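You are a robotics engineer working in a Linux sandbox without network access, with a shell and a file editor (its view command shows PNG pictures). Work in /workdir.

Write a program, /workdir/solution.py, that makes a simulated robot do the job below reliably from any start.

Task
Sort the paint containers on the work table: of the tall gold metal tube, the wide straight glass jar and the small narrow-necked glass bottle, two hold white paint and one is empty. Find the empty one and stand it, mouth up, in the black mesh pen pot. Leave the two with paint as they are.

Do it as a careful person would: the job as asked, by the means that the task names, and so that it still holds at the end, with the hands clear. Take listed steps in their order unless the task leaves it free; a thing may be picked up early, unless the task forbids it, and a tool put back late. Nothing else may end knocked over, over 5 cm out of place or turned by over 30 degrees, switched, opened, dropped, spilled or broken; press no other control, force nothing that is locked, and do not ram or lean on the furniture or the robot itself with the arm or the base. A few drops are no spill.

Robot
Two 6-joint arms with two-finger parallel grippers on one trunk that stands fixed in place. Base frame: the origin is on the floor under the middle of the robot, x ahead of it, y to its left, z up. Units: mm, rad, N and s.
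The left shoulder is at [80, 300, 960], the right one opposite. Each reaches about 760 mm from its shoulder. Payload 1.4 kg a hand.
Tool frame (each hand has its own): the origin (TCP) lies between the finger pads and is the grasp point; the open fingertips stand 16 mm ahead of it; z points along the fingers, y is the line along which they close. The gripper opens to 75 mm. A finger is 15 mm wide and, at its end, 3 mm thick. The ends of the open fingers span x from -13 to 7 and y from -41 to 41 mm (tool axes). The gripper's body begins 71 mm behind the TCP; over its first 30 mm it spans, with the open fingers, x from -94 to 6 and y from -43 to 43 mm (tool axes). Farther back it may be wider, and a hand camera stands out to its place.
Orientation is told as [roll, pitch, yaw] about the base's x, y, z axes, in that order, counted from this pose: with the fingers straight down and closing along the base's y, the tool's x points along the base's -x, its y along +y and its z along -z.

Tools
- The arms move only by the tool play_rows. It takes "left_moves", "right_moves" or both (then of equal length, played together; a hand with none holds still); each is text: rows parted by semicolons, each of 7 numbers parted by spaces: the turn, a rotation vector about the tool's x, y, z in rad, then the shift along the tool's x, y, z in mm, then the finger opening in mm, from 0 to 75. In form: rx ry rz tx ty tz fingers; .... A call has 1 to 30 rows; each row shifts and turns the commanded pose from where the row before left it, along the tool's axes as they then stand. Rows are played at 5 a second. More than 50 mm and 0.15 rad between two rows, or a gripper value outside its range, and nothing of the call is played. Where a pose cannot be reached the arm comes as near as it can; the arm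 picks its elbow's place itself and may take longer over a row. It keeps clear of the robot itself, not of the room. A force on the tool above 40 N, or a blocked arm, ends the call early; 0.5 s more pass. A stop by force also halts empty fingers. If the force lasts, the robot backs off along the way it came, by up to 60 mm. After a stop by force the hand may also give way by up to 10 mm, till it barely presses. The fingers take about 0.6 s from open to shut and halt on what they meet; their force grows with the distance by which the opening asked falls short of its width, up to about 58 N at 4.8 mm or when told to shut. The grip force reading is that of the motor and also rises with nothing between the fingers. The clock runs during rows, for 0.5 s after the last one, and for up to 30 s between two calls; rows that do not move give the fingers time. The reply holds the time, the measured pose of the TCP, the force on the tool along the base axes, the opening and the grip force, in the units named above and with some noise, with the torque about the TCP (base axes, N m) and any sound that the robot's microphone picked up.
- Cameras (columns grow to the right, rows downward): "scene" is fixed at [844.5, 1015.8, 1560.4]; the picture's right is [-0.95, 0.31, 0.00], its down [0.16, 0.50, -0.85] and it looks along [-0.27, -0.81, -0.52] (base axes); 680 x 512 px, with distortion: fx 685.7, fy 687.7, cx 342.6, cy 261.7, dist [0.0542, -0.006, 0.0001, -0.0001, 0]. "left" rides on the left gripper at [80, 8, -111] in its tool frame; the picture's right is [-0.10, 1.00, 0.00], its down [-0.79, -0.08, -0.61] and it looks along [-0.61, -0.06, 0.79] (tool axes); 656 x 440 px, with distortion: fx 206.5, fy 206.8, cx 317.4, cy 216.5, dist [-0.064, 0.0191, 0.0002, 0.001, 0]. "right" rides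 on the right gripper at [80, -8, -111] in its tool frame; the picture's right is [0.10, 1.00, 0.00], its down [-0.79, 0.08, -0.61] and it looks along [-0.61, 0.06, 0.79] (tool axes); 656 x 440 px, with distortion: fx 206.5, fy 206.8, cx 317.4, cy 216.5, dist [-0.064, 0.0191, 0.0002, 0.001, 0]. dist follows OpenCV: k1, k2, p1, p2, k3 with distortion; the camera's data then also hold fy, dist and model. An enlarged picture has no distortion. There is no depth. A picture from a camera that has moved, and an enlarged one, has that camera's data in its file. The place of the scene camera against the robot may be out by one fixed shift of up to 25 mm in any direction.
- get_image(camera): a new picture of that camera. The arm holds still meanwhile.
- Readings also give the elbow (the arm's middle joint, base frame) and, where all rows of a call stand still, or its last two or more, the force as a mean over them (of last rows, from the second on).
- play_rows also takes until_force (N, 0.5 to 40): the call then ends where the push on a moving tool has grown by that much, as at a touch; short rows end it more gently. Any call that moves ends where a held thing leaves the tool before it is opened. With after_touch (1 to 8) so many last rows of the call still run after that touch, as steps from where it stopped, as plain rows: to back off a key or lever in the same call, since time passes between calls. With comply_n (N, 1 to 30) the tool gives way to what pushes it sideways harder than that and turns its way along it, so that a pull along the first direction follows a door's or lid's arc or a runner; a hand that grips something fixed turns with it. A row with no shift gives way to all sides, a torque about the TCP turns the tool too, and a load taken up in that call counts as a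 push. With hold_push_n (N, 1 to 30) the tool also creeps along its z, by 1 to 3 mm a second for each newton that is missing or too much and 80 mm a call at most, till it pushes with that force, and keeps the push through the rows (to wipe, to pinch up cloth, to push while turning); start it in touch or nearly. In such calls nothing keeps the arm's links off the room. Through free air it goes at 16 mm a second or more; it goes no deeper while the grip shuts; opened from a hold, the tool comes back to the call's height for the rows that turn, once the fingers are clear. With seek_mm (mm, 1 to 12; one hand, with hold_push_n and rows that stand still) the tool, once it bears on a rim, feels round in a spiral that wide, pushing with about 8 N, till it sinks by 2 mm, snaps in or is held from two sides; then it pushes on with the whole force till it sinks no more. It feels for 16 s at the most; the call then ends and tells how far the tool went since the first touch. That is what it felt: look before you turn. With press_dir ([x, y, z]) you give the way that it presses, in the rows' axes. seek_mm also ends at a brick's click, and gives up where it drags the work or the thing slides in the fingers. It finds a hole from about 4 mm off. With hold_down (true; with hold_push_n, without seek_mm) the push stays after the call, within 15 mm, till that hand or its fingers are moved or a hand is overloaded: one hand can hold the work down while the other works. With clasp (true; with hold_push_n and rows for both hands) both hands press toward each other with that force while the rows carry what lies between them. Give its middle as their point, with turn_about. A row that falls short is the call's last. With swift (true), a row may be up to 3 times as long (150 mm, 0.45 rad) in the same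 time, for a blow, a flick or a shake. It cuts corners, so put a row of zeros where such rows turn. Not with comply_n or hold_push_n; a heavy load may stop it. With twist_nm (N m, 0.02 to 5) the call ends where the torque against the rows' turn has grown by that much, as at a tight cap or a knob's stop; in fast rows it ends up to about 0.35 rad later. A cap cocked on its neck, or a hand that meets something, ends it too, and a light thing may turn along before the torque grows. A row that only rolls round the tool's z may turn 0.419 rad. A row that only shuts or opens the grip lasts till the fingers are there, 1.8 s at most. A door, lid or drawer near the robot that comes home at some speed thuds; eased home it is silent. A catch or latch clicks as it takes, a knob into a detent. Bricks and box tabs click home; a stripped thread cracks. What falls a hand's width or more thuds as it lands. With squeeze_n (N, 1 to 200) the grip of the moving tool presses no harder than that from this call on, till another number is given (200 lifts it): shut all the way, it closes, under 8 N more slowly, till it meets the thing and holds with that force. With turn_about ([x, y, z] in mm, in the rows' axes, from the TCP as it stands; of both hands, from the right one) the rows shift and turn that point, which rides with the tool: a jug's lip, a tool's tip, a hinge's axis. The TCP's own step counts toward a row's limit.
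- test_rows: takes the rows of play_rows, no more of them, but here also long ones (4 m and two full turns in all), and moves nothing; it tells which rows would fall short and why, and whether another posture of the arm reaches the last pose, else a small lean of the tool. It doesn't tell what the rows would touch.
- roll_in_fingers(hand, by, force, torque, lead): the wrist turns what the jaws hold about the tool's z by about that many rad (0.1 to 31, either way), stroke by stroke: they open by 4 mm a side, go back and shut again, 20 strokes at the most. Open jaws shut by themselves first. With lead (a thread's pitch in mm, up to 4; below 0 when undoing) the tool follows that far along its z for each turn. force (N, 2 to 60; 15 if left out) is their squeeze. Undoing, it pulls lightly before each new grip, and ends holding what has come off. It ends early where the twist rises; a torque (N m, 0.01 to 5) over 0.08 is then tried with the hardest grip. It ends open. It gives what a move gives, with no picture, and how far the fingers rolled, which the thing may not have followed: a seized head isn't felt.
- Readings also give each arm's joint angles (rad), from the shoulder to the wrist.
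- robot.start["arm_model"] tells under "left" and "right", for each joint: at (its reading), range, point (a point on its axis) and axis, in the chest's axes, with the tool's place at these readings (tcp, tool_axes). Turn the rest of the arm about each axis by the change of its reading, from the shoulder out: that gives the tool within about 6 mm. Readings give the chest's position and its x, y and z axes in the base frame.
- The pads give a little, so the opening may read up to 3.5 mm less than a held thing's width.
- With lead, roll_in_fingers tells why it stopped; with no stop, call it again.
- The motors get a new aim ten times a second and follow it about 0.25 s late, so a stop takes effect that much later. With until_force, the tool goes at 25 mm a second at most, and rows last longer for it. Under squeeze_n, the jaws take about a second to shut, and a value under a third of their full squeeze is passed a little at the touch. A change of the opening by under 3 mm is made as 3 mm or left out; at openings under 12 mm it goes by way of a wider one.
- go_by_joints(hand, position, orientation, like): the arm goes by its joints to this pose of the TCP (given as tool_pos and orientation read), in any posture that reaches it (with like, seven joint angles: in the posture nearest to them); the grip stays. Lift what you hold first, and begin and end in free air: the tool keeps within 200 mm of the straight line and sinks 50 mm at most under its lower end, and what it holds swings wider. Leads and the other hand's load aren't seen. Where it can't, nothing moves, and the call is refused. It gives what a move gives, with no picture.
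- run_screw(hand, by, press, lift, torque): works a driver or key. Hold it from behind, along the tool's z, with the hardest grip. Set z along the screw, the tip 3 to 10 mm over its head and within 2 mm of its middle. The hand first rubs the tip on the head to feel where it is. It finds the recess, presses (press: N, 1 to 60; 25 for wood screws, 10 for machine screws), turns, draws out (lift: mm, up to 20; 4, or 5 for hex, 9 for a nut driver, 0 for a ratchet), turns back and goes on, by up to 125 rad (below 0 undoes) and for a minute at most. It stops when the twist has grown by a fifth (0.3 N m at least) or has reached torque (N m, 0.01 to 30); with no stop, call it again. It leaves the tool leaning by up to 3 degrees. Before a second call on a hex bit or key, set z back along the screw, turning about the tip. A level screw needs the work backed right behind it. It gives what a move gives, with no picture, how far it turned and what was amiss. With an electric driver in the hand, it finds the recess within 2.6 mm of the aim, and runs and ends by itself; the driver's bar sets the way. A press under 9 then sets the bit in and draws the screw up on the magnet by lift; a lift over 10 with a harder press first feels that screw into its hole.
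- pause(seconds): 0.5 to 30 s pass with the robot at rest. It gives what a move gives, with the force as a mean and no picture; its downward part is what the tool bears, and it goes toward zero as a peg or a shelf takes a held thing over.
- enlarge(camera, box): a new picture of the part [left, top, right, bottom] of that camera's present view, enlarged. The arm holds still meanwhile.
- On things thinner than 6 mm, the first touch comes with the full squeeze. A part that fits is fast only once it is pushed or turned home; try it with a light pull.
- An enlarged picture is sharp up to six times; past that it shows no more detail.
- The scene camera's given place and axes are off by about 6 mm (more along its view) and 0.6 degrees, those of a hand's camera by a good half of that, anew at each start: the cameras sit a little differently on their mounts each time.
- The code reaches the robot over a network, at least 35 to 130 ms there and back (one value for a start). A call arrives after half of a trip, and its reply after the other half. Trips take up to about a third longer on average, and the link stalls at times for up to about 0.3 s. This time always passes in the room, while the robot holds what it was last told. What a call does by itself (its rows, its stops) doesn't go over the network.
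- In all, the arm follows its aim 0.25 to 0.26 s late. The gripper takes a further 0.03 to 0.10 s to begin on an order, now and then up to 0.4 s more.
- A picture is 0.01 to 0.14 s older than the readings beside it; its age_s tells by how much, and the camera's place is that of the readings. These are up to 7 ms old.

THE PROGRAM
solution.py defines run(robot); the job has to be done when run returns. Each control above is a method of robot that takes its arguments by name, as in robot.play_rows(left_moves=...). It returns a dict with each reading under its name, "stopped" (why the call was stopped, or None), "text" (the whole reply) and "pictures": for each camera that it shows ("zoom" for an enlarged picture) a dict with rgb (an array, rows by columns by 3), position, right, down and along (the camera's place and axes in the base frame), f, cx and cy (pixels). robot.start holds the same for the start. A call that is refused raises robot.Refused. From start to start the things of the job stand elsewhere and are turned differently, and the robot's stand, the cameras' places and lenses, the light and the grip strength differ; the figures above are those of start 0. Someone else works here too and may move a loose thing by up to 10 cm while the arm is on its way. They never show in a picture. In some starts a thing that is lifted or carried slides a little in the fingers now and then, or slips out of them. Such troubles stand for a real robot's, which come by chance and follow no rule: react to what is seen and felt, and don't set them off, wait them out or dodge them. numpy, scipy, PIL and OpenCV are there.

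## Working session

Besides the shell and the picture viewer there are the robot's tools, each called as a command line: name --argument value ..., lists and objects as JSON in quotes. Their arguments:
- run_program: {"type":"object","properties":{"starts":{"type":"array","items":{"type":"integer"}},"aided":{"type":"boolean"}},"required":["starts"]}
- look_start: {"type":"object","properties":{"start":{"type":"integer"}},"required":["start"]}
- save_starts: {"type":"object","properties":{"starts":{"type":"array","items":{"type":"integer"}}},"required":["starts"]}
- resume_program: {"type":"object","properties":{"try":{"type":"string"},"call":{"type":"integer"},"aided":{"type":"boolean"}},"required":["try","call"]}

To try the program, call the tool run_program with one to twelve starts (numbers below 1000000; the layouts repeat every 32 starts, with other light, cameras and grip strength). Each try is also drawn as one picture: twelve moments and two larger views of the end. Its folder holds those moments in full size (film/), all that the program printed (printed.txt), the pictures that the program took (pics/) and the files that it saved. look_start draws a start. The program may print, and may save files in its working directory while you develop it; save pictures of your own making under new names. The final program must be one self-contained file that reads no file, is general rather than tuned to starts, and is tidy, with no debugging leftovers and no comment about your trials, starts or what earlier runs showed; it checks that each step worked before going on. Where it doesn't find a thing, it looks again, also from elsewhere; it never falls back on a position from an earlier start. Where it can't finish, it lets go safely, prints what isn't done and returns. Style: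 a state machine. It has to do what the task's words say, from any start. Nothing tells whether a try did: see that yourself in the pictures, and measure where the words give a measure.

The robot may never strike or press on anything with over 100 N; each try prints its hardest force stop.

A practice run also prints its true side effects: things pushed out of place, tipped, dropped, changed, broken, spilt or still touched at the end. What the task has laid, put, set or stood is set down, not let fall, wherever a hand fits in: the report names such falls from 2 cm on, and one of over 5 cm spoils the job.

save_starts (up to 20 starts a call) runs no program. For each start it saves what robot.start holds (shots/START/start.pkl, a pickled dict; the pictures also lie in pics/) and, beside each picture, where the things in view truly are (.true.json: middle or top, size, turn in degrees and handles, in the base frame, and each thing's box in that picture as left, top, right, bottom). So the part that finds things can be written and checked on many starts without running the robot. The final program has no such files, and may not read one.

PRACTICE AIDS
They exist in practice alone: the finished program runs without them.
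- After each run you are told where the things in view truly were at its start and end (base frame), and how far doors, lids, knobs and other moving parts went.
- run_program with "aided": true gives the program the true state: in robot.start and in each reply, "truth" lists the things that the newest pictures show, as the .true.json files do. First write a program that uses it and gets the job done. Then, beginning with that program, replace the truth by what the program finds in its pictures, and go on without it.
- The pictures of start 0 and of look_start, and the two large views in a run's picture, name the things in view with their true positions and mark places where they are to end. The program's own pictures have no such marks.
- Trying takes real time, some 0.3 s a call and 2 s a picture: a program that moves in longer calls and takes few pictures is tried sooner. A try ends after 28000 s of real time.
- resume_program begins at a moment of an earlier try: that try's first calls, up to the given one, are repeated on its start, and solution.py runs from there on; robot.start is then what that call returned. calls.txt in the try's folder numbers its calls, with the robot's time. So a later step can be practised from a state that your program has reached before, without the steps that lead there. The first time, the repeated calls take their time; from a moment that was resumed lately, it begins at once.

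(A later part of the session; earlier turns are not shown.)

run_program --starts '[136,137,138,139,140,141,142,143,144,145,146,147]'

```text
start 136: the program ran to its end; ended at 70 s after 79 calls; force stops 0; side effects: none; picture: runs/023_start136/film.png
truly, at the start (base frame, mm): metal tube vase middle [584.0, 277.0, 865.0], turned 139.0 degrees; pen pot middle [687.0, -50.0, 809.0], turned 11.0 degrees; bud vase middle [487.0, 12.0, 835.0], turned 0.0 degrees; small cylinder vase middle [501.0, 161.0, 837.0], turned -137.0 degrees; stapler arm middle [650.0, -201.0, 801.0], turned to -0.0 degrees (shut 0.0, open 9.0); stapler middle [650.0, -200.0, 776.0], turned -96.0 degrees; message card middle [720.0, 270.0, 760.0], its own corners [[779.0, 314.0, 760.0], [653.0, 301.0, 760.0], [661.0, 226.0, 760.0], [787.0, 239.0, 760.0]], 100% lying open; tape dispenser middle [740.0, -200.0, 796.0], turned -80.0 degrees
truly, at the end (base frame, mm): metal tube vase middle [690.0, -52.0, 869.0], turned 142.0 degrees; pen pot middle [687.0, -50.0, 809.0], turned 11.0 degrees; bud vase middle [487.0, 12.0, 835.0], turned 0.0 degrees; small cylinder vase middle [501.0, 161.0, 837.0], turned -137.0 degrees; stapler arm middle [650.0, -201.0, 801.0], turned to -0.0 degrees (shut 0.0, open 9.0); stapler middle [650.0, -200.0, 776.0], turned -96.0 degrees; tape dispenser middle [740.0, -200.0, 796.0], turned -80.0 degrees; small spray bottle middle [880.0, -220.0, 872.0], turned -180.0 degrees; ball of twine middle [860.0, -70.0, 795.0], turned -90.0 degrees; small spray bottle trigger middle [911.0, -220.0, 940.0], turned to -0.0 degrees (shut 0.0, open 20.0)
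truly, parts that move: stapler arm turns from 0 (shut) to 9 (open) degrees: -0 at the start, -0 to -0 on the way, -0 at the end; small spray bottle trigger turns from 0 (shut) to 20 (open) degrees: -0 at the start, -0 to -0 on the way, -0 at the end
Done: the empty tube stands mouth up in the pen pot.

start 137: the program ran to its end; ended at 71 s after 75 calls; force stops 0; side effects: none; picture: runs/023_start137/film.png
truly, at the start (base frame, mm): metal tube vase middle [504.0, 50.0, 865.0], turned -16.0 degrees; pen pot middle [684.0, 31.0, 809.0], turned 133.0 degrees; bud vase middle [491.0, -195.0, 835.0], turned -62.0 degrees; small cylinder vase middle [562.0, 218.0, 837.0], turned -133.0 degrees; stapler arm middle [650.0, -201.0, 801.0], turned to -0.0 degrees (shut 0.0, open 9.0); stapler middle [650.0, -200.0, 776.0], turned -96.0 degrees; message card middle [720.0, 270.0, 760.0], its own corners [[779.0, 314.0, 760.0], [653.0, 301.0, 760.0], [661.0, 226.0, 760.0], [787.0, 239.0, 760.0]], 100% lying open; tape dispenser middle [740.0, -200.0, 796.0], turned -80.0 degrees
truly, at the end (base frame, mm): metal tube vase middle [693.0, 38.0, 869.0], turned -30.0 degrees; pen pot middle [684.0, 31.0, 809.0], turned 133.0 degrees; bud vase middle [491.0, -195.0, 835.0], turned -62.0 degrees; small cylinder vase middle [562.0, 218.0, 837.0], turned -133.0 degrees; stapler arm middle [650.0, -201.0, 801.0], turned to -0.0 degrees (shut 0.0, open 9.0); stapler middle [650.0, -200.0, 776.0], turned -96.0 degrees; tape dispenser middle [740.0, -200.0, 796.0], turned -80.0 degrees; small spray bottle middle [880.0, -220.0, 872.0], turned -180.0 degrees; ball of twine middle [860.0, -70.0, 795.0], turned -90.0 degrees
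truly, parts that move: stapler arm turns from 0 (shut) to 9 (open) degrees: -0 at the start, -0 to -0 on the way, -0 at the end; small spray bottle trigger turns from 0 (shut) to 20 (open) degrees: -0 at the start, -0 to -0 on the way, -0 at the end
Done: the empty tube stands mouth up in the pen pot.

start 138: the program ran to its end; ended at 66 s after 81 calls; force stops 0; side effects: none; picture: runs/023_start138/film.png
truly, at the start (base frame, mm): metal tube vase middle [589.0, 20.0, 865.0], turned -17.0 degrees; pen pot middle [690.0, -53.0, 809.0], turned 164.0 degrees; bud vase middle [487.0, 14.0, 835.0], turned 151.0 degrees; small cylinder vase middle [546.0, 294.0, 837.0], turned -161.0 degrees; stapler arm middle [650.0, -251.0, 801.0], turned to -0.0 degrees (shut 0.0, open 9.0); stapler middle [650.0, -250.0, 776.0], turned -96.0 degrees; message card middle [720.0, 220.0, 760.0], its own corners [[779.0, 264.0, 760.0], [653.0, 251.0, 760.0], [661.0, 176.0, 760.0], [787.0, 189.0, 760.0]], 100% lying open; tape dispenser middle [740.0, -250.0, 796.0], turned -80.0 degrees
truly, at the end (base frame, mm): metal tube vase middle [701.0, -48.0, 869.0], turned -56.0 degrees; pen pot middle [691.0, -53.0, 809.0], turned 164.0 degrees; bud vase middle [487.0, 14.0, 835.0], turned 151.0 degrees; small cylinder vase middle [546.0, 294.0, 837.0], turned -161.0 degrees; message card middle [720.0, 220.0, 760.0], its own corners [[779.0, 264.0, 760.0], [653.0, 251.0, 760.0], [661.0, 176.0, 760.0], [787.0, 189.0, 760.0]], 100% lying open; stapler arm middle [650.0, -251.0, 801.0], turned to -0.0 degrees (shut 0.0, open 9.0); stapler middle [650.0, -250.0, 776.0], turned -96.0 degrees; coin middle [880.0, 310.0, 761.0], turned -90.0 degrees
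truly, parts that move: stapler arm turns from 0 (shut) to 9 (open) degrees: -0 at the start, -0 to -0 on the way, -0 at the end; small spray bottle trigger turns from 0 (shut) to 20 (open) degrees: -0 at the start, -0 to -0 on the way, -0 at the end
Done: the empty tube stands mouth up in the pen pot.

start 139: the program ran to its end; ended at 86 s after 105 calls; force stops 0; side effects: none; picture: runs/023_start139/film.png
truly, at the start (base frame, mm): metal tube vase middle [637.0, 121.0, 865.0], turned 84.0 degrees; pen pot middle [606.0, -32.0, 809.0], turned 61.0 degrees; bud vase middle [499.0, -149.0, 835.0], turned 22.0 degrees; small cylinder vase middle [552.0, 271.0, 837.0], turned -15.0 degrees; stapler arm middle [650.0, -201.0, 801.0], turned to -0.0 degrees (shut 0.0, open 9.0); stapler middle [650.0, -200.0, 776.0], turned -96.0 degrees; message card middle [720.0, 270.0, 760.0], its own corners [[779.0, 314.0, 760.0], [653.0, 301.0, 760.0], [661.0, 226.0, 760.0], [787.0, 239.0, 760.0]], 100% lying open; tape dispenser middle [740.0, -200.0, 796.0], turned -80.0 degrees
truly, at the end (base frame, mm): metal tube vase middle [612.0, -37.0, 869.0], turned 35.0 degrees; pen pot middle [606.0, -32.0, 809.0], turned 61.0 degrees; bud vase middle [499.0, -149.0, 835.0], turned 22.0 degrees; small cylinder vase middle [552.0, 271.0, 837.0], turned -15.0 degrees; stapler arm middle [650.0, -201.0, 801.0], turned to -0.0 degrees (shut 0.0, open 9.0); stapler middle [650.0, -200.0, 776.0], turned -96.0 degrees; tape dispenser middle [740.0, -200.0, 796.0], turned -80.0 degrees
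truly, parts that move: stapler arm turns from 0 (shut) to 9 (open) degrees: -0 at the start, -0 to -0 on the way, -0 at the end; small spray bottle trigger turns from 0 (shut) to 20 (open) degrees: -0 at the start, -0 to -0 on the way, -0 at the end
Done: the empty tube stands mouth up in the pen pot.

start 140: the program ran to its end; ended at 57 s after 71 calls; force stops 0; side effects: none; picture: runs/023_start140/film.png
truly, at the start (base frame, mm): metal tube vase middle [537.0, 199.0, 865.0], turned -11.0 degrees; pen pot middle [626.0, 37.0, 809.0], turned 169.0 degrees; bud vase middle [494.0, 87.0, 835.0], turned 161.0 degrees; small cylinder vase middle [580.0, 327.0, 837.0], turned -71.0 degrees; stapler arm middle [650.0, -201.0, 801.0], turned to -0.0 degrees (shut 0.0, open 9.0); stapler middle [650.0, -200.0, 776.0], turned -96.0 degrees; message card middle [720.0, 270.0, 760.0], its own corners [[779.0, 314.0, 760.0], [653.0, 301.0, 760.0], [661.0, 226.0, 760.0], [787.0, 239.0, 760.0]], 100% lying open; tape dispenser middle [740.0, -200.0, 796.0], turned -80.0 degrees
truly, at the end (base frame, mm): metal tube vase middle [631.0, 33.0, 869.0], turned -38.0 degrees; pen pot middle [626.0, 37.0, 809.0], turned 169.0 degrees; bud vase middle [494.0, 87.0, 835.0], turned 161.0 degrees; small cylinder vase middle [580.0, 327.0, 837.0], turned -71.0 degrees; stapler arm middle [650.0, -201.0, 801.0], turned to -0.0 degrees (shut 0.0, open 9.0); stapler middle [650.0, -200.0, 776.0], turned -96.0 degrees; tape dispenser middle [740.0, -200.0, 796.0], turned -80.0 degrees
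truly, parts that move: stapler arm turns from 0 (shut) to 9 (open) degrees: -0 at the start, -0 to -0 on the way, -0 at the end; small spray bottle trigger turns from 0 (shut) to 20 (open) degrees: -0 at the start, -0 to -0 on the way, -0 at the end
Done: the empty tube stands mouth up in the pen pot.

start 141: the program ran to its end; ended at 64 s after 83 calls; force stops 0; side effects: none; picture: runs/023_start141/film.png
truly, at the start (base frame, mm): metal tube vase middle [601.0, 56.0, 865.0], turned 92.0 degrees; pen pot middle [710.0, -10.0, 809.0], turned 79.0 degrees; bud vase middle [501.0, -180.0, 835.0], turned -129.0 degrees; small cylinder vase middle [439.0, 255.0, 837.0], turned 101.0 degrees; stapler arm middle [600.0, -301.0, 801.0], turned to -0.0 degrees (shut 0.0, open 9.0); stapler middle [600.0, -300.0, 776.0], turned -96.0 degrees; tape dispenser middle [690.0, -300.0, 796.0], turned -80.0 degrees; message card middle [670.0, 170.0, 760.0], its own corners [[729.0, 214.0, 760.0], [603.0, 201.0, 760.0], [611.0, 126.0, 760.0], [737.0, 139.0, 760.0]], 100% lying open; small spray bottle middle [830.0, -320.0, 872.0], turned -180.0 degrees; ball of twine middle [810.0, -170.0, 795.0], turned -90.0 degrees
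truly, at the end (base frame, mm): metal tube vase middle [716.0, -5.0, 869.0], turned 73.0 degrees; pen pot middle [710.0, -10.0, 809.0], turned 79.0 degrees; bud vase middle [501.0, -180.0, 835.0], turned -129.0 degrees; small cylinder vase middle [439.0, 255.0, 837.0], turned 101.0 degrees; message card middle [670.0, 170.0, 760.0], its own corners [[729.0, 214.0, 760.0], [603.0, 201.0, 760.0], [611.0, 126.0, 760.0], [737.0, 139.0, 760.0]], 100% lying open; stapler arm middle [600.0, -301.0, 801.0], turned to -0.0 degrees (shut 0.0, open 9.0); stapler middle [600.0, -300.0, 776.0], turned -96.0 degrees; coin middle [830.0, 260.0, 761.0], turned -90.0 degrees; tape dispenser middle [690.0, -300.0, 796.0], turned -80.0 degrees
truly, parts that move: stapler arm turns from 0 (shut) to 9 (open) degrees: -0 at the start, -0 to -0 on the way, -0 at the end; small spray bottle trigger turns from 0 (shut) to 20 (open) degrees: -0 at the start, -0 to -0 on the way, -0 at the end
Done: the empty tube stands mouth up in the pen pot.

start 142: the program ran to its end; ended at 73 s after 85 calls; force stops 0; side effects: none; picture: runs/023_start142/film.png
truly, at the start (base frame, mm): metal tube vase middle [591.0, 31.0, 865.0], turned 0.0 degrees; pen pot middle [696.0, -88.0, 809.0], turned 146.0 degrees; bud vase middle [550.0, -208.0, 835.0], turned -61.0 degrees; small cylinder vase middle [515.0, 340.0, 837.0], turned 25.0 degrees; stapler arm middle [650.0, -251.0, 801.0], turned to -0.0 degrees (shut 0.0, open 9.0); stapler middle [650.0, -250.0, 776.0], turned -96.0 degrees; message card middle [720.0, 220.0, 760.0], its own corners [[779.0, 264.0, 760.0], [653.0, 251.0, 760.0], [661.0, 176.0, 760.0], [787.0, 189.0, 760.0]], 100% lying open; tape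 dispenser middle [740.0, -250.0, 796.0], turned -80.0 degrees
truly, at the end (base frame, mm): metal tube vase middle [700.0, -88.0, 869.0], turned -36.0 degrees; pen pot middle [696.0, -88.0, 809.0], turned 146.0 degrees; bud vase middle [550.0, -208.0, 835.0], turned -61.0 degrees; small cylinder vase middle [515.0, 340.0, 837.0], turned 25.0 degrees; stapler arm middle [650.0, -251.0, 801.0], turned to -0.0 degrees (shut 0.0, open 9.0); message card middle [720.0, 220.0, 760.0], its own corners [[779.0, 264.0, 760.0], [653.0, 251.0, 760.0], [661.0, 176.0, 760.0], [787.0, 189.0, 760.0]], 100% lying open; stapler middle [650.0, -250.0, 776.0], turned -96.0 degrees
truly, parts that move: stapler arm turns from 0 (shut) to 9 (open) degrees: -0 at the start, -0 to -0 on the way, -0 at the end; small spray bottle trigger turns from 0 (shut) to 20 (open) degrees: -0 at the start, -0 to -0 on the way, -0 at the end
Done: the empty tube stands mouth up in the pen pot.

start 143: the program ran to its end; ended at 67 s after 80 calls; force stops 0; side effects: none; picture: runs/023_start143/film.png
truly, at the start (base frame, mm): metal tube vase middle [517.0, 98.0, 865.0], turned -144.0 degrees; pen pot middle [731.0, 96.0, 809.0], turned 126.0 degrees; bud vase middle [658.0, -103.0, 835.0], turned 89.0 degrees; small cylinder vase middle [507.0, 213.0, 837.0], turned 173.0 degrees; stapler arm middle [650.0, -251.0, 801.0], turned to -0.0 degrees (shut 0.0, open 9.0); stapler middle [650.0, -250.0, 776.0], turned -96.0 degrees; message card middle [720.0, 220.0, 760.0], its own corners [[779.0, 264.0, 760.0], [653.0, 251.0, 760.0], [661.0, 176.0, 760.0], [787.0, 189.0, 760.0]], 100% lying open; tape dispenser middle [740.0, -250.0, 796.0], turned -80.0 degrees
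truly, at the end (base frame, mm): metal tube vase middle [740.0, 97.0, 869.0], turned -168.0 degrees; pen pot middle [731.0, 96.0, 809.0], turned 126.0 degrees; bud vase middle [658.0, -103.0, 835.0], turned 89.0 degrees; small cylinder vase middle [507.0, 213.0, 837.0], turned 173.0 degrees; stapler arm middle [650.0, -251.0, 801.0], turned to -0.0 degrees (shut 0.0, open 9.0); stapler middle [650.0, -250.0, 776.0], turned -96.0 degrees; tape dispenser middle [740.0, -250.0, 796.0], turned -80.0 degrees; ball of twine middle [860.0, -120.0, 795.0], turned -90.0 degrees; small spray bottle middle [880.0, -270.0, 872.0], turned -180.0 degrees; small spray bottle trigger middle [911.0, -270.0, 940.0], turned to -0.0 degrees (shut 0.0, open 20.0)
truly, parts that move: stapler arm turns from 0 (shut) to 9 (open) degrees: -0 at the start, -0 to -0 on the way, -0 at the end; small spray bottle trigger turns from 0 (shut) to 20 (open) degrees: -0 at the start, -0 to -0 on the way, -0 at the end
Done: the empty tube stands mouth up in the pen pot.

start 144: the program ran to its end; ended at 57 s after 71 calls; force stops 0; side effects: none; picture: runs/023_start144/film.png
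truly, at the start (base frame, mm): metal tube vase middle [572.0, 68.0, 865.0], turned 78.0 degrees; pen pot middle [706.0, 41.0, 809.0], turned -101.0 degrees; bud vase middle [505.0, -94.0, 835.0], turned 172.0 degrees; small cylinder vase middle [523.0, 323.0, 837.0], turned 147.0 degrees; stapler arm middle [650.0, -251.0, 801.0], turned to -0.0 degrees (shut 0.0, open 9.0); stapler middle [650.0, -250.0, 776.0], turned -96.0 degrees; message card middle [720.0, 220.0, 760.0], its own corners [[779.0, 264.0, 760.0], [653.0, 251.0, 760.0], [661.0, 176.0, 760.0], [787.0, 189.0, 760.0]], 100% lying open; tape dispenser middle [740.0, -250.0, 796.0], turned -80.0 degrees
truly, at the end (base frame, mm): metal tube vase middle [712.0, 38.0, 869.0], turned 88.0 degrees; pen pot middle [706.0, 41.0, 809.0], turned -101.0 degrees; bud vase middle [505.0, -94.0, 835.0], turned 172.0 degrees; small cylinder vase middle [523.0, 323.0, 837.0], turned 147.0 degrees; stapler arm middle [650.0, -251.0, 801.0], turned to -0.0 degrees (shut 0.0, open 9.0); stapler middle [650.0, -250.0, 776.0], turned -96.0 degrees; tape dispenser middle [740.0, -250.0, 796.0], turned -80.0 degrees
truly, parts that move: stapler arm turns from 0 (shut) to 9 (open) degrees: -0 at the start, -0 to -0 on the way, -0 at the end; small spray bottle trigger turns from 0 (shut) to 20 (open) degrees: -0 at the start, -0 to -0 on the way, -0 at the end
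Done: the empty tube stands mouth up in the pen pot.

start 145: the program ran to its end; ended at 68 s after 81 calls; force stops 0; side effects: none; picture: runs/023_start145/film.png
truly, at the start (base frame, mm): metal tube vase middle [491.0, 131.0, 865.0], turned 135.0 degrees; pen pot middle [630.0, -63.0, 809.0], turned -61.0 degrees; bud vase middle [486.0, 26.0, 835.0], turned -34.0 degrees; small cylinder vase middle [506.0, 294.0, 837.0], turned 119.0 degrees; stapler arm middle [650.0, -251.0, 801.0], turned to -0.0 degrees (shut 0.0, open 9.0); stapler middle [650.0, -250.0, 776.0], turned -96.0 degrees; message card middle [720.0, 220.0, 760.0], its own corners [[779.0, 264.0, 760.0], [653.0, 251.0, 760.0], [661.0, 176.0, 760.0], [787.0, 189.0, 760.0]], 100% lying open; tape dispenser middle [740.0, -250.0, 796.0], turned -80.0 degrees
truly, at the end (base frame, mm): metal tube vase middle [637.0, -62.0, 869.0], turned 96.0 degrees; pen pot middle [630.0, -63.0, 809.0], turned -61.0 degrees; bud vase middle [486.0, 26.0, 835.0], turned -34.0 degrees; small cylinder vase middle [506.0, 294.0, 837.0], turned 119.0 degrees; stapler arm middle [650.0, -251.0, 801.0], turned to -0.0 degrees (shut 0.0, open 9.0); stapler middle [650.0, -250.0, 776.0], turned -96.0 degrees
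truly, parts that move: stapler arm turns from 0 (shut) to 9 (open) degrees: -0 at the start, -0 to -0 on the way, -0 at the end; small spray bottle trigger turns from 0 (shut) to 20 (open) degrees: -0 at the start, -0 to -0 on the way, -0 at the end
Done: the empty tube stands mouth up in the pen pot.

start 146: the program ran to its end; ended at 86 s after 100 calls; force stops 0; side effects: none; picture: runs/023_start146/film.png
truly, at the start (base frame, mm): metal tube vase middle [609.0, 173.0, 865.0], turned 9.0 degrees; pen pot middle [624.0, -79.0, 809.0], turned -69.0 degrees; bud vase middle [484.0, -113.0, 835.0], turned 116.0 degrees; small cylinder vase middle [506.0, 158.0, 837.0], turned 43.0 degrees; stapler arm middle [650.0, -251.0, 801.0], turned to -0.0 degrees (shut 0.0, open 9.0); stapler middle [650.0, -250.0, 776.0], turned -96.0 degrees; message card middle [720.0, 220.0, 760.0], its own corners [[779.0, 264.0, 760.0], [653.0, 251.0, 760.0], [661.0, 176.0, 760.0], [787.0, 189.0, 760.0]], 100% lying open; tape dispenser middle [740.0, -250.0, 796.0], turned -80.0 degrees
truly, at the end (base frame, mm): metal tube vase middle [633.0, -84.0, 869.0], turned 31.0 degrees; pen pot middle [624.0, -79.0, 809.0], turned -69.0 degrees; bud vase middle [484.0, -113.0, 835.0], turned 116.0 degrees; small cylinder vase middle [506.0, 158.0, 837.0], turned 43.0 degrees; stapler arm middle [650.0, -251.0, 801.0], turned to -0.0 degrees (shut 0.0, open 9.0); stapler middle [650.0, -250.0, 776.0], turned -96.0 degrees; tape dispenser middle [740.0, -250.0, 796.0], turned -80.0 degrees; small spray bottle middle [880.0, -270.0, 872.0], turned -180.0 degrees; ball of twine middle [860.0, -120.0, 795.0], turned -90.0 degrees; small spray bottle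 trigger middle [911.0, -270.0, 940.0], turned to -0.0 degrees (shut 0.0, open 20.0)
truly, parts that move: stapler arm turns from 0 (shut) to 9 (open) degrees: -0 at the start, -0 to -0 on the way, -0 at the end; small spray bottle trigger turns from 0 (shut) to 20 (open) degrees: -0 at the start, -0 to -0 on the way, -0 at the end
Done: the empty tube stands mouth up in the pen pot.

start 147: the program ran to its end; ended at 68 s after 78 calls; force stops 0; side effects: none; picture: runs/023_start147/film.png
truly, at the start (base frame, mm): metal tube vase middle [735.0, 160.0, 865.0], turned 132.0 degrees; pen pot middle [714.0, -35.0, 809.0], turned -16.0 degrees; bud vase middle [521.0, -179.0, 835.0], turned -53.0 degrees; small cylinder vase middle [511.0, 312.0, 837.0], turned 171.0 degrees; stapler arm middle [650.0, -201.0, 801.0], turned to -0.0 degrees (shut 0.0, open 9.0); stapler middle [650.0, -200.0, 776.0], turned -96.0 degrees; message card middle [720.0, 270.0, 760.0], its own corners [[779.0, 314.0, 760.0], [653.0, 301.0, 760.0], [661.0, 226.0, 760.0], [787.0, 239.0, 760.0]], 100% lying open; tape dispenser middle [740.0, -200.0, 796.0], turned -80.0 degrees
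truly, at the end (base frame, mm): metal tube vase middle [721.0, -40.0, 869.0], turned 107.0 degrees; pen pot middle [714.0, -35.0, 809.0], turned -16.0 degrees; bud vase middle [521.0, -179.0, 835.0], turned -53.0 degrees; small cylinder vase middle [511.0, 312.0, 837.0], turned 171.0 degrees; stapler arm middle [650.0, -201.0, 801.0], turned to -0.0 degrees (shut 0.0, open 9.0); stapler middle [650.0, -200.0, 776.0], turned -96.0 degrees; tape dispenser middle [740.0, -200.0, 796.0], turned -80.0 degrees; small spray bottle middle [880.0, -220.0, 872.0], turned -180.0 degrees; small spray bottle trigger middle [911.0, -220.0, 940.0], turned to -0.0 degrees (shut 0.0, open 20.0); ball of twine middle [860.0, -70.0, 795.0], turned -90.0 degrees
truly, parts that move: stapler arm turns from 0 (shut) to 9 (open) degrees: -0 at the start, -0 to -0 on the way, -0 at the end; small spray bottle trigger turns from 0 (shut) to 20 (open) degrees: -0 at the start, -0 to -0 on the way, -0 at the end
Done: the empty tube stands mouth up in the pen pot.
```

run_program --starts '[148,149,150,151,152,153,154,155,156,157]'

```text
start 148: the program ran to its end; ended at 67 s after 77 calls; force stops 0; side effects: none; picture: runs/024_start148/film.png
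truly, at the start (base frame, mm): metal tube vase middle [699.0, 159.0, 865.0], turned -64.0 degrees; pen pot middle [705.0, -16.0, 809.0], turned -121.0 degrees; bud vase middle [539.0, 10.0, 835.0], turned -38.0 degrees; small cylinder vase middle [573.0, 255.0, 837.0], turned 64.0 degrees; stapler arm middle [700.0, -201.0, 801.0], turned to -0.0 degrees (shut 0.0, open 9.0); stapler middle [700.0, -200.0, 776.0], turned -96.0 degrees; message card middle [770.0, 270.0, 760.0], its own corners [[829.0, 314.0, 760.0], [703.0, 301.0, 760.0], [711.0, 226.0, 760.0], [837.0, 239.0, 760.0]], 100% lying open; tape dispenser middle [790.0, -200.0, 796.0], turned -80.0 degrees
truly, at the end (base frame, mm): metal tube vase middle [711.0, -20.0, 869.0], turned -117.0 degrees; pen pot middle [705.0, -16.0, 809.0], turned -121.0 degrees; bud vase middle [539.0, 10.0, 835.0], turned -38.0 degrees; small cylinder vase middle [573.0, 255.0, 837.0], turned 64.0 degrees; stapler arm middle [700.0, -201.0, 801.0], turned to -0.0 degrees (shut 0.0, open 9.0); stapler middle [700.0, -200.0, 776.0], turned -96.0 degrees; tape dispenser middle [790.0, -200.0, 796.0], turned -80.0 degrees; ball of twine middle [910.0, -70.0, 795.0], turned -90.0 degrees; small spray bottle middle [930.0, -220.0, 872.0], turned -180.0 degrees
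truly, parts that move: stapler arm turns from 0 (shut) to 9 (open) degrees: -0 at the start, -0 to -0 on the way, -0 at the end; small spray bottle trigger turns from 0 (shut) to 20 (open) degrees: -0 at the start, -0 to -0 on the way, -0 at the end
Done: the empty tube stands mouth up in the pen pot.

start 149: the program ran to its end; ended at 70 s after 79 calls; force stops 0; side effects: none; picture: runs/024_start149/film.png
truly, at the start (base frame, mm): metal tube vase middle [520.0, 123.0, 865.0], turned -51.0 degrees; pen pot middle [746.0, 42.0, 809.0], turned -102.0 degrees; bud vase middle [574.0, -111.0, 835.0], turned -47.0 degrees; small cylinder vase middle [629.0, 349.0, 837.0], turned -120.0 degrees; stapler arm middle [650.0, -251.0, 801.0], turned to -0.0 degrees (shut 0.0, open 9.0); stapler middle [650.0, -250.0, 776.0], turned -96.0 degrees; message card middle [720.0, 220.0, 760.0], its own corners [[779.0, 264.0, 760.0], [653.0, 251.0, 760.0], [661.0, 176.0, 760.0], [787.0, 189.0, 760.0]], 100% lying open; tape dispenser middle [740.0, -250.0, 796.0], turned -80.0 degrees
truly, at the end (base frame, mm): metal tube vase middle [752.0, 42.0, 869.0], turned -19.0 degrees; pen pot middle [746.0, 42.0, 809.0], turned -101.0 degrees; bud vase middle [574.0, -111.0, 835.0], turned -47.0 degrees; small cylinder vase middle [629.0, 349.0, 837.0], turned -120.0 degrees; stapler arm middle [650.0, -251.0, 801.0], turned to -0.0 degrees (shut 0.0, open 9.0); tape dispenser middle [740.0, -250.0, 796.0], turned -80.0 degrees; stapler middle [650.0, -250.0, 776.0], turned -96.0 degrees; ball of twine middle [860.0, -120.0, 795.0], turned -90.0 degrees; small spray bottle trigger middle [911.0, -270.0, 940.0], turned to -0.0 degrees (shut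 0.0, open 20.0); small spray bottle middle [880.0, -270.0, 872.0], turned -180.0 degrees; message card middle [720.0, 220.0, 760.0], its own corners [[779.0, 264.0, 760.0], [653.0, 251.0, 760.0], [661.0, 176.0, 760.0], [787.0, 189.0, 760.0]], 100% lying open
truly, parts that move: stapler arm turns from 0 (shut) to 9 (open) degrees: -0 at the start, -0 to -0 on the way, -0 at the end; small spray bottle trigger turns from 0 (shut) to 20 (open) degrees: -0 at the start, -0 to -0 on the way, -0 at the end
Done: the empty tube stands mouth up in the pen pot.

start 150: the program ran to its end; ended at 64 s after 73 calls; force stops 0; side effects: none; picture: runs/024_start150/film.png
truly, at the start (base frame, mm): metal tube vase middle [664.0, 125.0, 865.0], turned -81.0 degrees; pen pot middle [599.0, 26.0, 809.0], turned -96.0 degrees; bud vase middle [527.0, -101.0, 835.0], turned 153.0 degrees; small cylinder vase middle [458.0, 345.0, 837.0], turned -44.0 degrees; stapler arm middle [600.0, -251.0, 801.0], turned to -0.0 degrees (shut 0.0, open 9.0); stapler middle [600.0, -250.0, 776.0], turned -96.0 degrees; tape dispenser middle [690.0, -250.0, 796.0], turned -80.0 degrees; message card middle [670.0, 220.0, 760.0], its own corners [[729.0, 264.0, 760.0], [603.0, 251.0, 760.0], [611.0, 176.0, 760.0], [737.0, 189.0, 760.0]], 100% lying open; small spray bottle middle [830.0, -270.0, 872.0], turned -180.0 degrees
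truly, at the end (base frame, mm): metal tube vase middle [605.0, 21.0, 869.0], turned -93.0 degrees; pen pot middle [599.0, 26.0, 809.0], turned -96.0 degrees; bud vase middle [527.0, -101.0, 835.0], turned 153.0 degrees; small cylinder vase middle [458.0, 345.0, 837.0], turned -44.0 degrees; stapler arm middle [600.0, -251.0, 801.0], turned to -0.0 degrees (shut 0.0, open 9.0); stapler middle [600.0, -250.0, 776.0], turned -96.0 degrees; tape dispenser middle [690.0, -250.0, 796.0], turned -80.0 degrees; message card middle [670.0, 220.0, 760.0], its own corners [[729.0, 264.0, 760.0], [603.0, 251.0, 760.0], [611.0, 176.0, 760.0], [737.0, 189.0, 760.0]], 100% lying open
truly, parts that move: stapler arm turns from 0 (shut) to 9 (open) degrees: -0 at the start, -0 to -0 on the way, -0 at the end; small spray bottle trigger turns from 0 (shut) to 20 (open) degrees: -0 at the start, -0 to -0 on the way, -0 at the end
Done: the empty tube stands mouth up in the pen pot.

start 151: the program ran to its end; ended at 66 s after 71 calls; force stops 0; side effects: none; picture: runs/024_start151/film.png
truly, at the start (base frame, mm): metal tube vase middle [563.0, 170.0, 865.0], turned 170.0 degrees; pen pot middle [760.0, 27.0, 809.0], turned -125.0 degrees; bud vase middle [573.0, 47.0, 835.0], turned 19.0 degrees; small cylinder vase middle [602.0, 378.0, 837.0], turned 160.0 degrees; stapler arm middle [700.0, -201.0, 801.0], turned to -0.0 degrees (shut 0.0, open 9.0); stapler middle [700.0, -200.0, 776.0], turned -96.0 degrees; message card middle [770.0, 270.0, 760.0], its own corners [[829.0, 314.0, 760.0], [703.0, 301.0, 760.0], [711.0, 226.0, 760.0], [837.0, 239.0, 760.0]], 100% lying open; tape dispenser middle [790.0, -200.0, 796.0], turned -80.0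 degrees
truly, at the end (base frame, mm): metal tube vase middle [765.0, 23.0, 869.0], turned -178.0 degrees; pen pot middle [760.0, 27.0, 809.0], turned -125.0 degrees; bud vase middle [573.0, 47.0, 835.0], turned 19.0 degrees; small cylinder vase middle [602.0, 378.0, 837.0], turned 160.0 degrees; stapler arm middle [700.0, -201.0, 801.0], turned to -0.0 degrees (shut 0.0, open 9.0); stapler middle [700.0, -200.0, 776.0], turned -96.0 degrees; tape dispenser middle [790.0, -200.0, 796.0], turned -80.0 degrees; ball of twine middle [910.0, -70.0, 795.0], turned -90.0 degrees; small spray bottle middle [930.0, -220.0, 872.0], turned -180.0 degrees; small spray bottle trigger middle [961.0, -220.0, 940.0], turned to -0.0 degrees (shut 0.0, open 20.0)
truly, parts that move: stapler arm turns from 0 (shut) to 9 (open) degrees: -0 at the start, -0 to -0 on the way, -0 at the end; small spray bottle trigger turns from 0 (shut) to 20 (open) degrees: -0 at the start, -0 to -0 on the way, -0 at the end
Done: the empty tube stands mouth up in the pen pot.

start 152: the program ran to its end; ended at 71 s after 76 calls; force stops 0; side effects: none; picture: runs/024_start152/film.png
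truly, at the start (base frame, mm): metal tube vase middle [517.0, 137.0, 865.0], turned 92.0 degrees; pen pot middle [699.0, 11.0, 809.0], turned -142.0 degrees; bud vase middle [517.0, -67.0, 835.0], turned -135.0 degrees; small cylinder vase middle [521.0, 236.0, 837.0], turned -9.0 degrees; stapler arm middle [650.0, -201.0, 801.0], turned to -0.0 degrees (shut 0.0, open 9.0); stapler middle [650.0, -200.0, 776.0], turned -96.0 degrees; message card middle [720.0, 270.0, 760.0], its own corners [[779.0, 314.0, 760.0], [653.0, 301.0, 760.0], [661.0, 226.0, 760.0], [787.0, 239.0, 760.0]], 100% lying open; tape dispenser middle [740.0, -200.0, 796.0], turned -80.0 degrees
truly, at the end (base frame, mm): metal tube vase middle [707.0, 9.0, 869.0], turned 118.0 degrees; pen pot middle [699.0, 11.0, 809.0], turned -142.0 degrees; bud vase middle [517.0, -67.0, 835.0], turned -135.0 degrees; small cylinder vase middle [521.0, 236.0, 837.0], turned -9.0 degrees; stapler arm middle [650.0, -201.0, 801.0], turned to -0.0 degrees (shut 0.0, open 9.0); stapler middle [650.0, -200.0, 776.0], turned -96.0 degrees; tape dispenser middle [740.0, -200.0, 796.0], turned -80.0 degrees; small spray bottle middle [880.0, -220.0, 872.0], turned -180.0 degrees; ball of twine middle [860.0, -70.0, 795.0], turned -90.0 degrees
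truly, parts that move: stapler arm turns from 0 (shut) to 9 (open) degrees: -0 at the start, -0 to -0 on the way, -0 at the end; small spray bottle trigger turns from 0 (shut) to 20 (open) degrees: -0 at the start, -0 to -0 on the way, -0 at the end
Done: the empty tube stands mouth up in the pen pot.

start 153: the program ran to its end; ended at 63 s after 72 calls; force stops 0; side effects: none; picture: runs/024_start153/film.png
truly, at the start (base frame, mm): metal tube vase middle [591.0, 79.0, 865.0], turned -23.0 degrees; pen pot middle [651.0, -42.0, 809.0], turned 104.0 degrees; bud vase middle [485.0, -9.0, 835.0], turned 148.0 degrees; small cylinder vase middle [483.0, 293.0, 837.0], turned -21.0 degrees; stapler arm middle [600.0, -201.0, 801.0], turned to -0.0 degrees (shut 0.0, open 9.0); stapler middle [600.0, -200.0, 776.0], turned -96.0 degrees; message card middle [670.0, 270.0, 760.0], its own corners [[729.0, 314.0, 760.0], [603.0, 301.0, 760.0], [611.0, 226.0, 760.0], [737.0, 239.0, 760.0]], 100% lying open; tape dispenser middle [690.0, -200.0, 796.0], turned -80.0 degrees; small spray bottle middle [830.0, -220.0, 872.0], turned -180.0 degrees
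truly, at the end (base frame, mm): metal tube vase middle [658.0, -45.0, 869.0], turned -59.0 degrees; pen pot middle [651.0, -42.0, 809.0], turned 104.0 degrees; bud vase middle [485.0, -9.0, 835.0], turned 148.0 degrees; small cylinder vase middle [483.0, 293.0, 837.0], turned -21.0 degrees; stapler arm middle [600.0, -201.0, 801.0], turned to -0.0 degrees (shut 0.0, open 9.0); stapler middle [600.0, -200.0, 776.0], turned -96.0 degrees; tape dispenser middle [690.0, -200.0, 796.0], turned -80.0 degrees; small spray bottle middle [830.0, -220.0, 872.0], turned -180.0 degrees; ball of twine middle [810.0, -70.0, 795.0], turned -90.0 degrees; small spray bottle trigger middle [861.0, -220.0, 940.0], turned to -0.0 degrees (shut 0.0, open 20.0); message card middle [670.0, 270.0, 760.0], its own corners [[729.0, 314.0, 760.0], [603.0, 301.0, 760.0], [611.0, 226.0, 760.0], [737.0, 239.0, 760.0]], 100% lying open
truly, parts that move: stapler arm turns from 0 (shut) to 9 (open) degrees: -0 at the start, -0 to -0 on the way, -0 at the end; small spray bottle trigger turns from 0 (shut) to 20 (open) degrees: -0 at the start, -0 to -0 on the way, -0 at the end
Done: the empty tube stands mouth up in the pen pot.

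start 154: the program ran to its end; ended at 69 s after 78 calls; force stops 0; side effects: none; picture: runs/024_start154/film.png
truly, at the start (base frame, mm): metal tube vase middle [714.0, -23.0, 865.0], turned 110.0 degrees; pen pot middle [641.0, -143.0, 809.0], turned -161.0 degrees; bud vase middle [539.0, -284.0, 835.0], turned 63.0 degrees; small cylinder vase middle [593.0, 123.0, 837.0], turned 6.0 degrees; stapler arm middle [650.0, -301.0, 801.0], turned to -0.0 degrees (shut 0.0, open 9.0); stapler middle [650.0, -300.0, 776.0], turned -96.0 degrees; tape dispenser middle [740.0, -300.0, 796.0], turned -80.0 degrees; message card middle [720.0, 170.0, 760.0], its own corners [[779.0, 214.0, 760.0], [653.0, 201.0, 760.0], [661.0, 126.0, 760.0], [787.0, 139.0, 760.0]], 100% lying open
truly, at the end (base frame, mm): metal tube vase middle [645.0, -140.0, 869.0], turned 65.0 degrees; pen pot middle [641.0, -143.0, 809.0], turned -161.0 degrees; bud vase middle [539.0, -284.0, 835.0], turned 63.0 degrees; small cylinder vase middle [593.0, 123.0, 837.0], turned 6.0 degrees; stapler arm middle [650.0, -301.0, 801.0], turned to -0.0 degrees (shut 0.0, open 9.0); message card middle [720.0, 170.0, 760.0], its own corners [[779.0, 214.0, 760.0], [653.0, 201.0, 760.0], [661.0, 126.0, 760.0], [787.0, 139.0, 760.0]], 100% lying open; stapler middle [650.0, -300.0, 776.0], turned -96.0 degrees
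truly, parts that move: stapler arm turns from 0 (shut) to 9 (open) degrees: -0 at the start, -0 to -0 on the way, -0 at the end; small spray bottle trigger turns from 0 (shut) to 20 (open) degrees: -0 at the start, -0 to -0 on the way, -0 at the end
Done: the empty tube stands mouth up in the pen pot.

start 155: the program ran to its end; ended at 69 s after 78 calls; force stops 0; side effects: none; picture: runs/024_start155/film.png
truly, at the start (base frame, mm): metal tube vase middle [721.0, 4.0, 865.0], turned 44.0 degrees; pen pot middle [611.0, -20.0, 809.0], turned -150.0 degrees; bud vase middle [499.0, 22.0, 835.0], turned 18.0 degrees; small cylinder vase middle [550.0, 194.0, 837.0], turned -27.0 degrees; stapler arm middle [650.0, -251.0, 801.0], turned to -0.0 degrees (shut 0.0, open 9.0); stapler middle [650.0, -250.0, 776.0], turned -96.0 degrees; message card middle [720.0, 220.0, 760.0], its own corners [[779.0, 264.0, 760.0], [653.0, 251.0, 760.0], [661.0, 176.0, 760.0], [787.0, 189.0, 760.0]], 100% lying open; tape dispenser middle [740.0, -250.0, 796.0], turned -80.0 degrees
truly, at the end (base frame, mm): metal tube vase middle [614.0, -23.0, 869.0], turned 98.0 degrees; pen pot middle [611.0, -20.0, 809.0], turned -150.0 degrees; bud vase middle [499.0, 22.0, 835.0], turned 18.0 degrees; small cylinder vase middle [550.0, 194.0, 837.0], turned -27.0 degrees; stapler arm middle [650.0, -251.0, 801.0], turned to -0.0 degrees (shut 0.0, open 9.0); stapler middle [650.0, -250.0, 776.0], turned -96.0 degrees; tape dispenser middle [740.0, -250.0, 796.0], turned -80.0 degrees
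truly, parts that move: stapler arm turns from 0 (shut) to 9 (open) degrees: -0 at the start, -0 to -0 on the way, -0 at the end; small spray bottle trigger turns from 0 (shut) to 20 (open) degrees: -0 at the start, -0 to -0 on the way, -0 at the end
Done: the empty tube stands mouth up in the pen pot.

start 156: the program ran to its end; ended at 94 s after 110 calls; force stops 0; side effects: none; picture: runs/024_start156/film.png
truly, at the start (base frame, mm): metal tube vase middle [702.0, 125.0, 865.0], turned 82.0 degrees; pen pot middle [635.0, -34.0, 809.0], turned 67.0 degrees; bud vase middle [507.0, -165.0, 835.0], turned 143.0 degrees; small cylinder vase middle [515.0, 115.0, 837.0], turned 178.0 degrees; stapler arm middle [600.0, -251.0, 801.0], turned to -0.0 degrees (shut 0.0, open 9.0); stapler middle [600.0, -250.0, 776.0], turned -96.0 degrees; message card middle [670.0, 220.0, 760.0], its own corners [[729.0, 264.0, 760.0], [603.0, 251.0, 760.0], [611.0, 176.0, 760.0], [737.0, 189.0, 760.0]], 100% lying open; tape dispenser middle [690.0, -250.0, 796.0], turned -80.0 degrees; small spray bottle middle [830.0, -270.0, 872.0], turned -180.0 degrees
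truly, at the end (base frame, mm): metal tube vase middle [641.0, -36.0, 869.0], turned 107.0 degrees; pen pot middle [635.0, -34.0, 809.0], turned 67.0 degrees; bud vase middle [507.0, -165.0, 835.0], turned 143.0 degrees; small cylinder vase middle [515.0, 115.0, 837.0], turned 178.0 degrees; stapler arm middle [600.0, -251.0, 801.0], turned to -0.0 degrees (shut 0.0, open 9.0); stapler middle [600.0, -250.0, 776.0], turned -96.0 degrees; tape dispenser middle [690.0, -250.0, 796.0], turned -80.0 degrees; ball of twine middle [810.0, -120.0, 795.0], turned -90.0 degrees; message card middle [670.0, 220.0, 760.0], its own corners [[729.0, 264.0, 760.0], [603.0, 251.0, 760.0], [611.0, 176.0, 760.0], [737.0, 189.0, 760.0]], 100% lying open; small spray bottle middle [830.0, -270.0, 872.0], turned -180.0 degrees; small spray bottle trigger middle [861.0, -270.0, 940.0], turned to -0.0 degrees (shut 0.0, open 20.0)
truly, parts that move: stapler arm turns from 0 (shut) to 9 (open) degrees: -0 at the start, -0 to -0 on the way, -0 at the end; small spray bottle trigger turns from 0 (shut) to 20 (open) degrees: -0 at the start, -0 to -0 on the way, -0 at the end
Done: the empty tube stands mouth up in the pen pot.

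start 157: the program ran to its end; ended at 60 s after 74 calls; force stops 0; side effects: none; picture: runs/024_start157/film.png
truly, at the start (base frame, mm): metal tube vase middle [493.0, 24.0, 865.0], turned 134.0 degrees; pen pot middle [593.0, -10.0, 809.0], turned -110.0 degrees; bud vase middle [493.0, -184.0, 835.0], turned -26.0 degrees; small cylinder vase middle [518.0, 188.0, 837.0], turned 16.0 degrees; stapler arm middle [650.0, -251.0, 801.0], turned to -0.0 degrees (shut 0.0, open 9.0); stapler middle [650.0, -250.0, 776.0], turned -96.0 degrees; message card middle [720.0, 220.0, 760.0], its own corners [[779.0, 264.0, 760.0], [653.0, 251.0, 760.0], [661.0, 176.0, 760.0], [787.0, 189.0, 760.0]], 100% lying open; tape dispenser middle [740.0, -250.0, 796.0], turned -80.0 degrees
truly, at the end (base frame, mm): metal tube vase middle [604.0, -9.0, 869.0], turned 155.0 degrees; pen pot middle [593.0, -10.0, 809.0], turned -110.0 degrees; bud vase middle [493.0, -184.0, 835.0], turned -26.0 degrees; small cylinder vase middle [518.0, 188.0, 837.0], turned 16.0 degrees; message card middle [720.0, 220.0, 760.0], its own corners [[779.0, 264.0, 760.0], [653.0, 251.0, 760.0], [661.0, 176.0, 760.0], [787.0, 189.0, 760.0]], 100% lying open; stapler arm middle [650.0, -251.0, 801.0], turned to -0.0 degrees (shut 0.0, open 9.0); stapler middle [650.0, -250.0, 776.0], turned -96.0 degrees
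truly, parts that move: stapler arm turns from 0 (shut) to 9 (open) degrees: -0 at the start, -0 to -0 on the way, -0 at the end; small spray bottle trigger turns from 0 (shut) to 20 (open) degrees: -0 at the start, -0 to -0 on the way, -0 at the end
Done: the empty tube stands mouth up in the pen pot.
```

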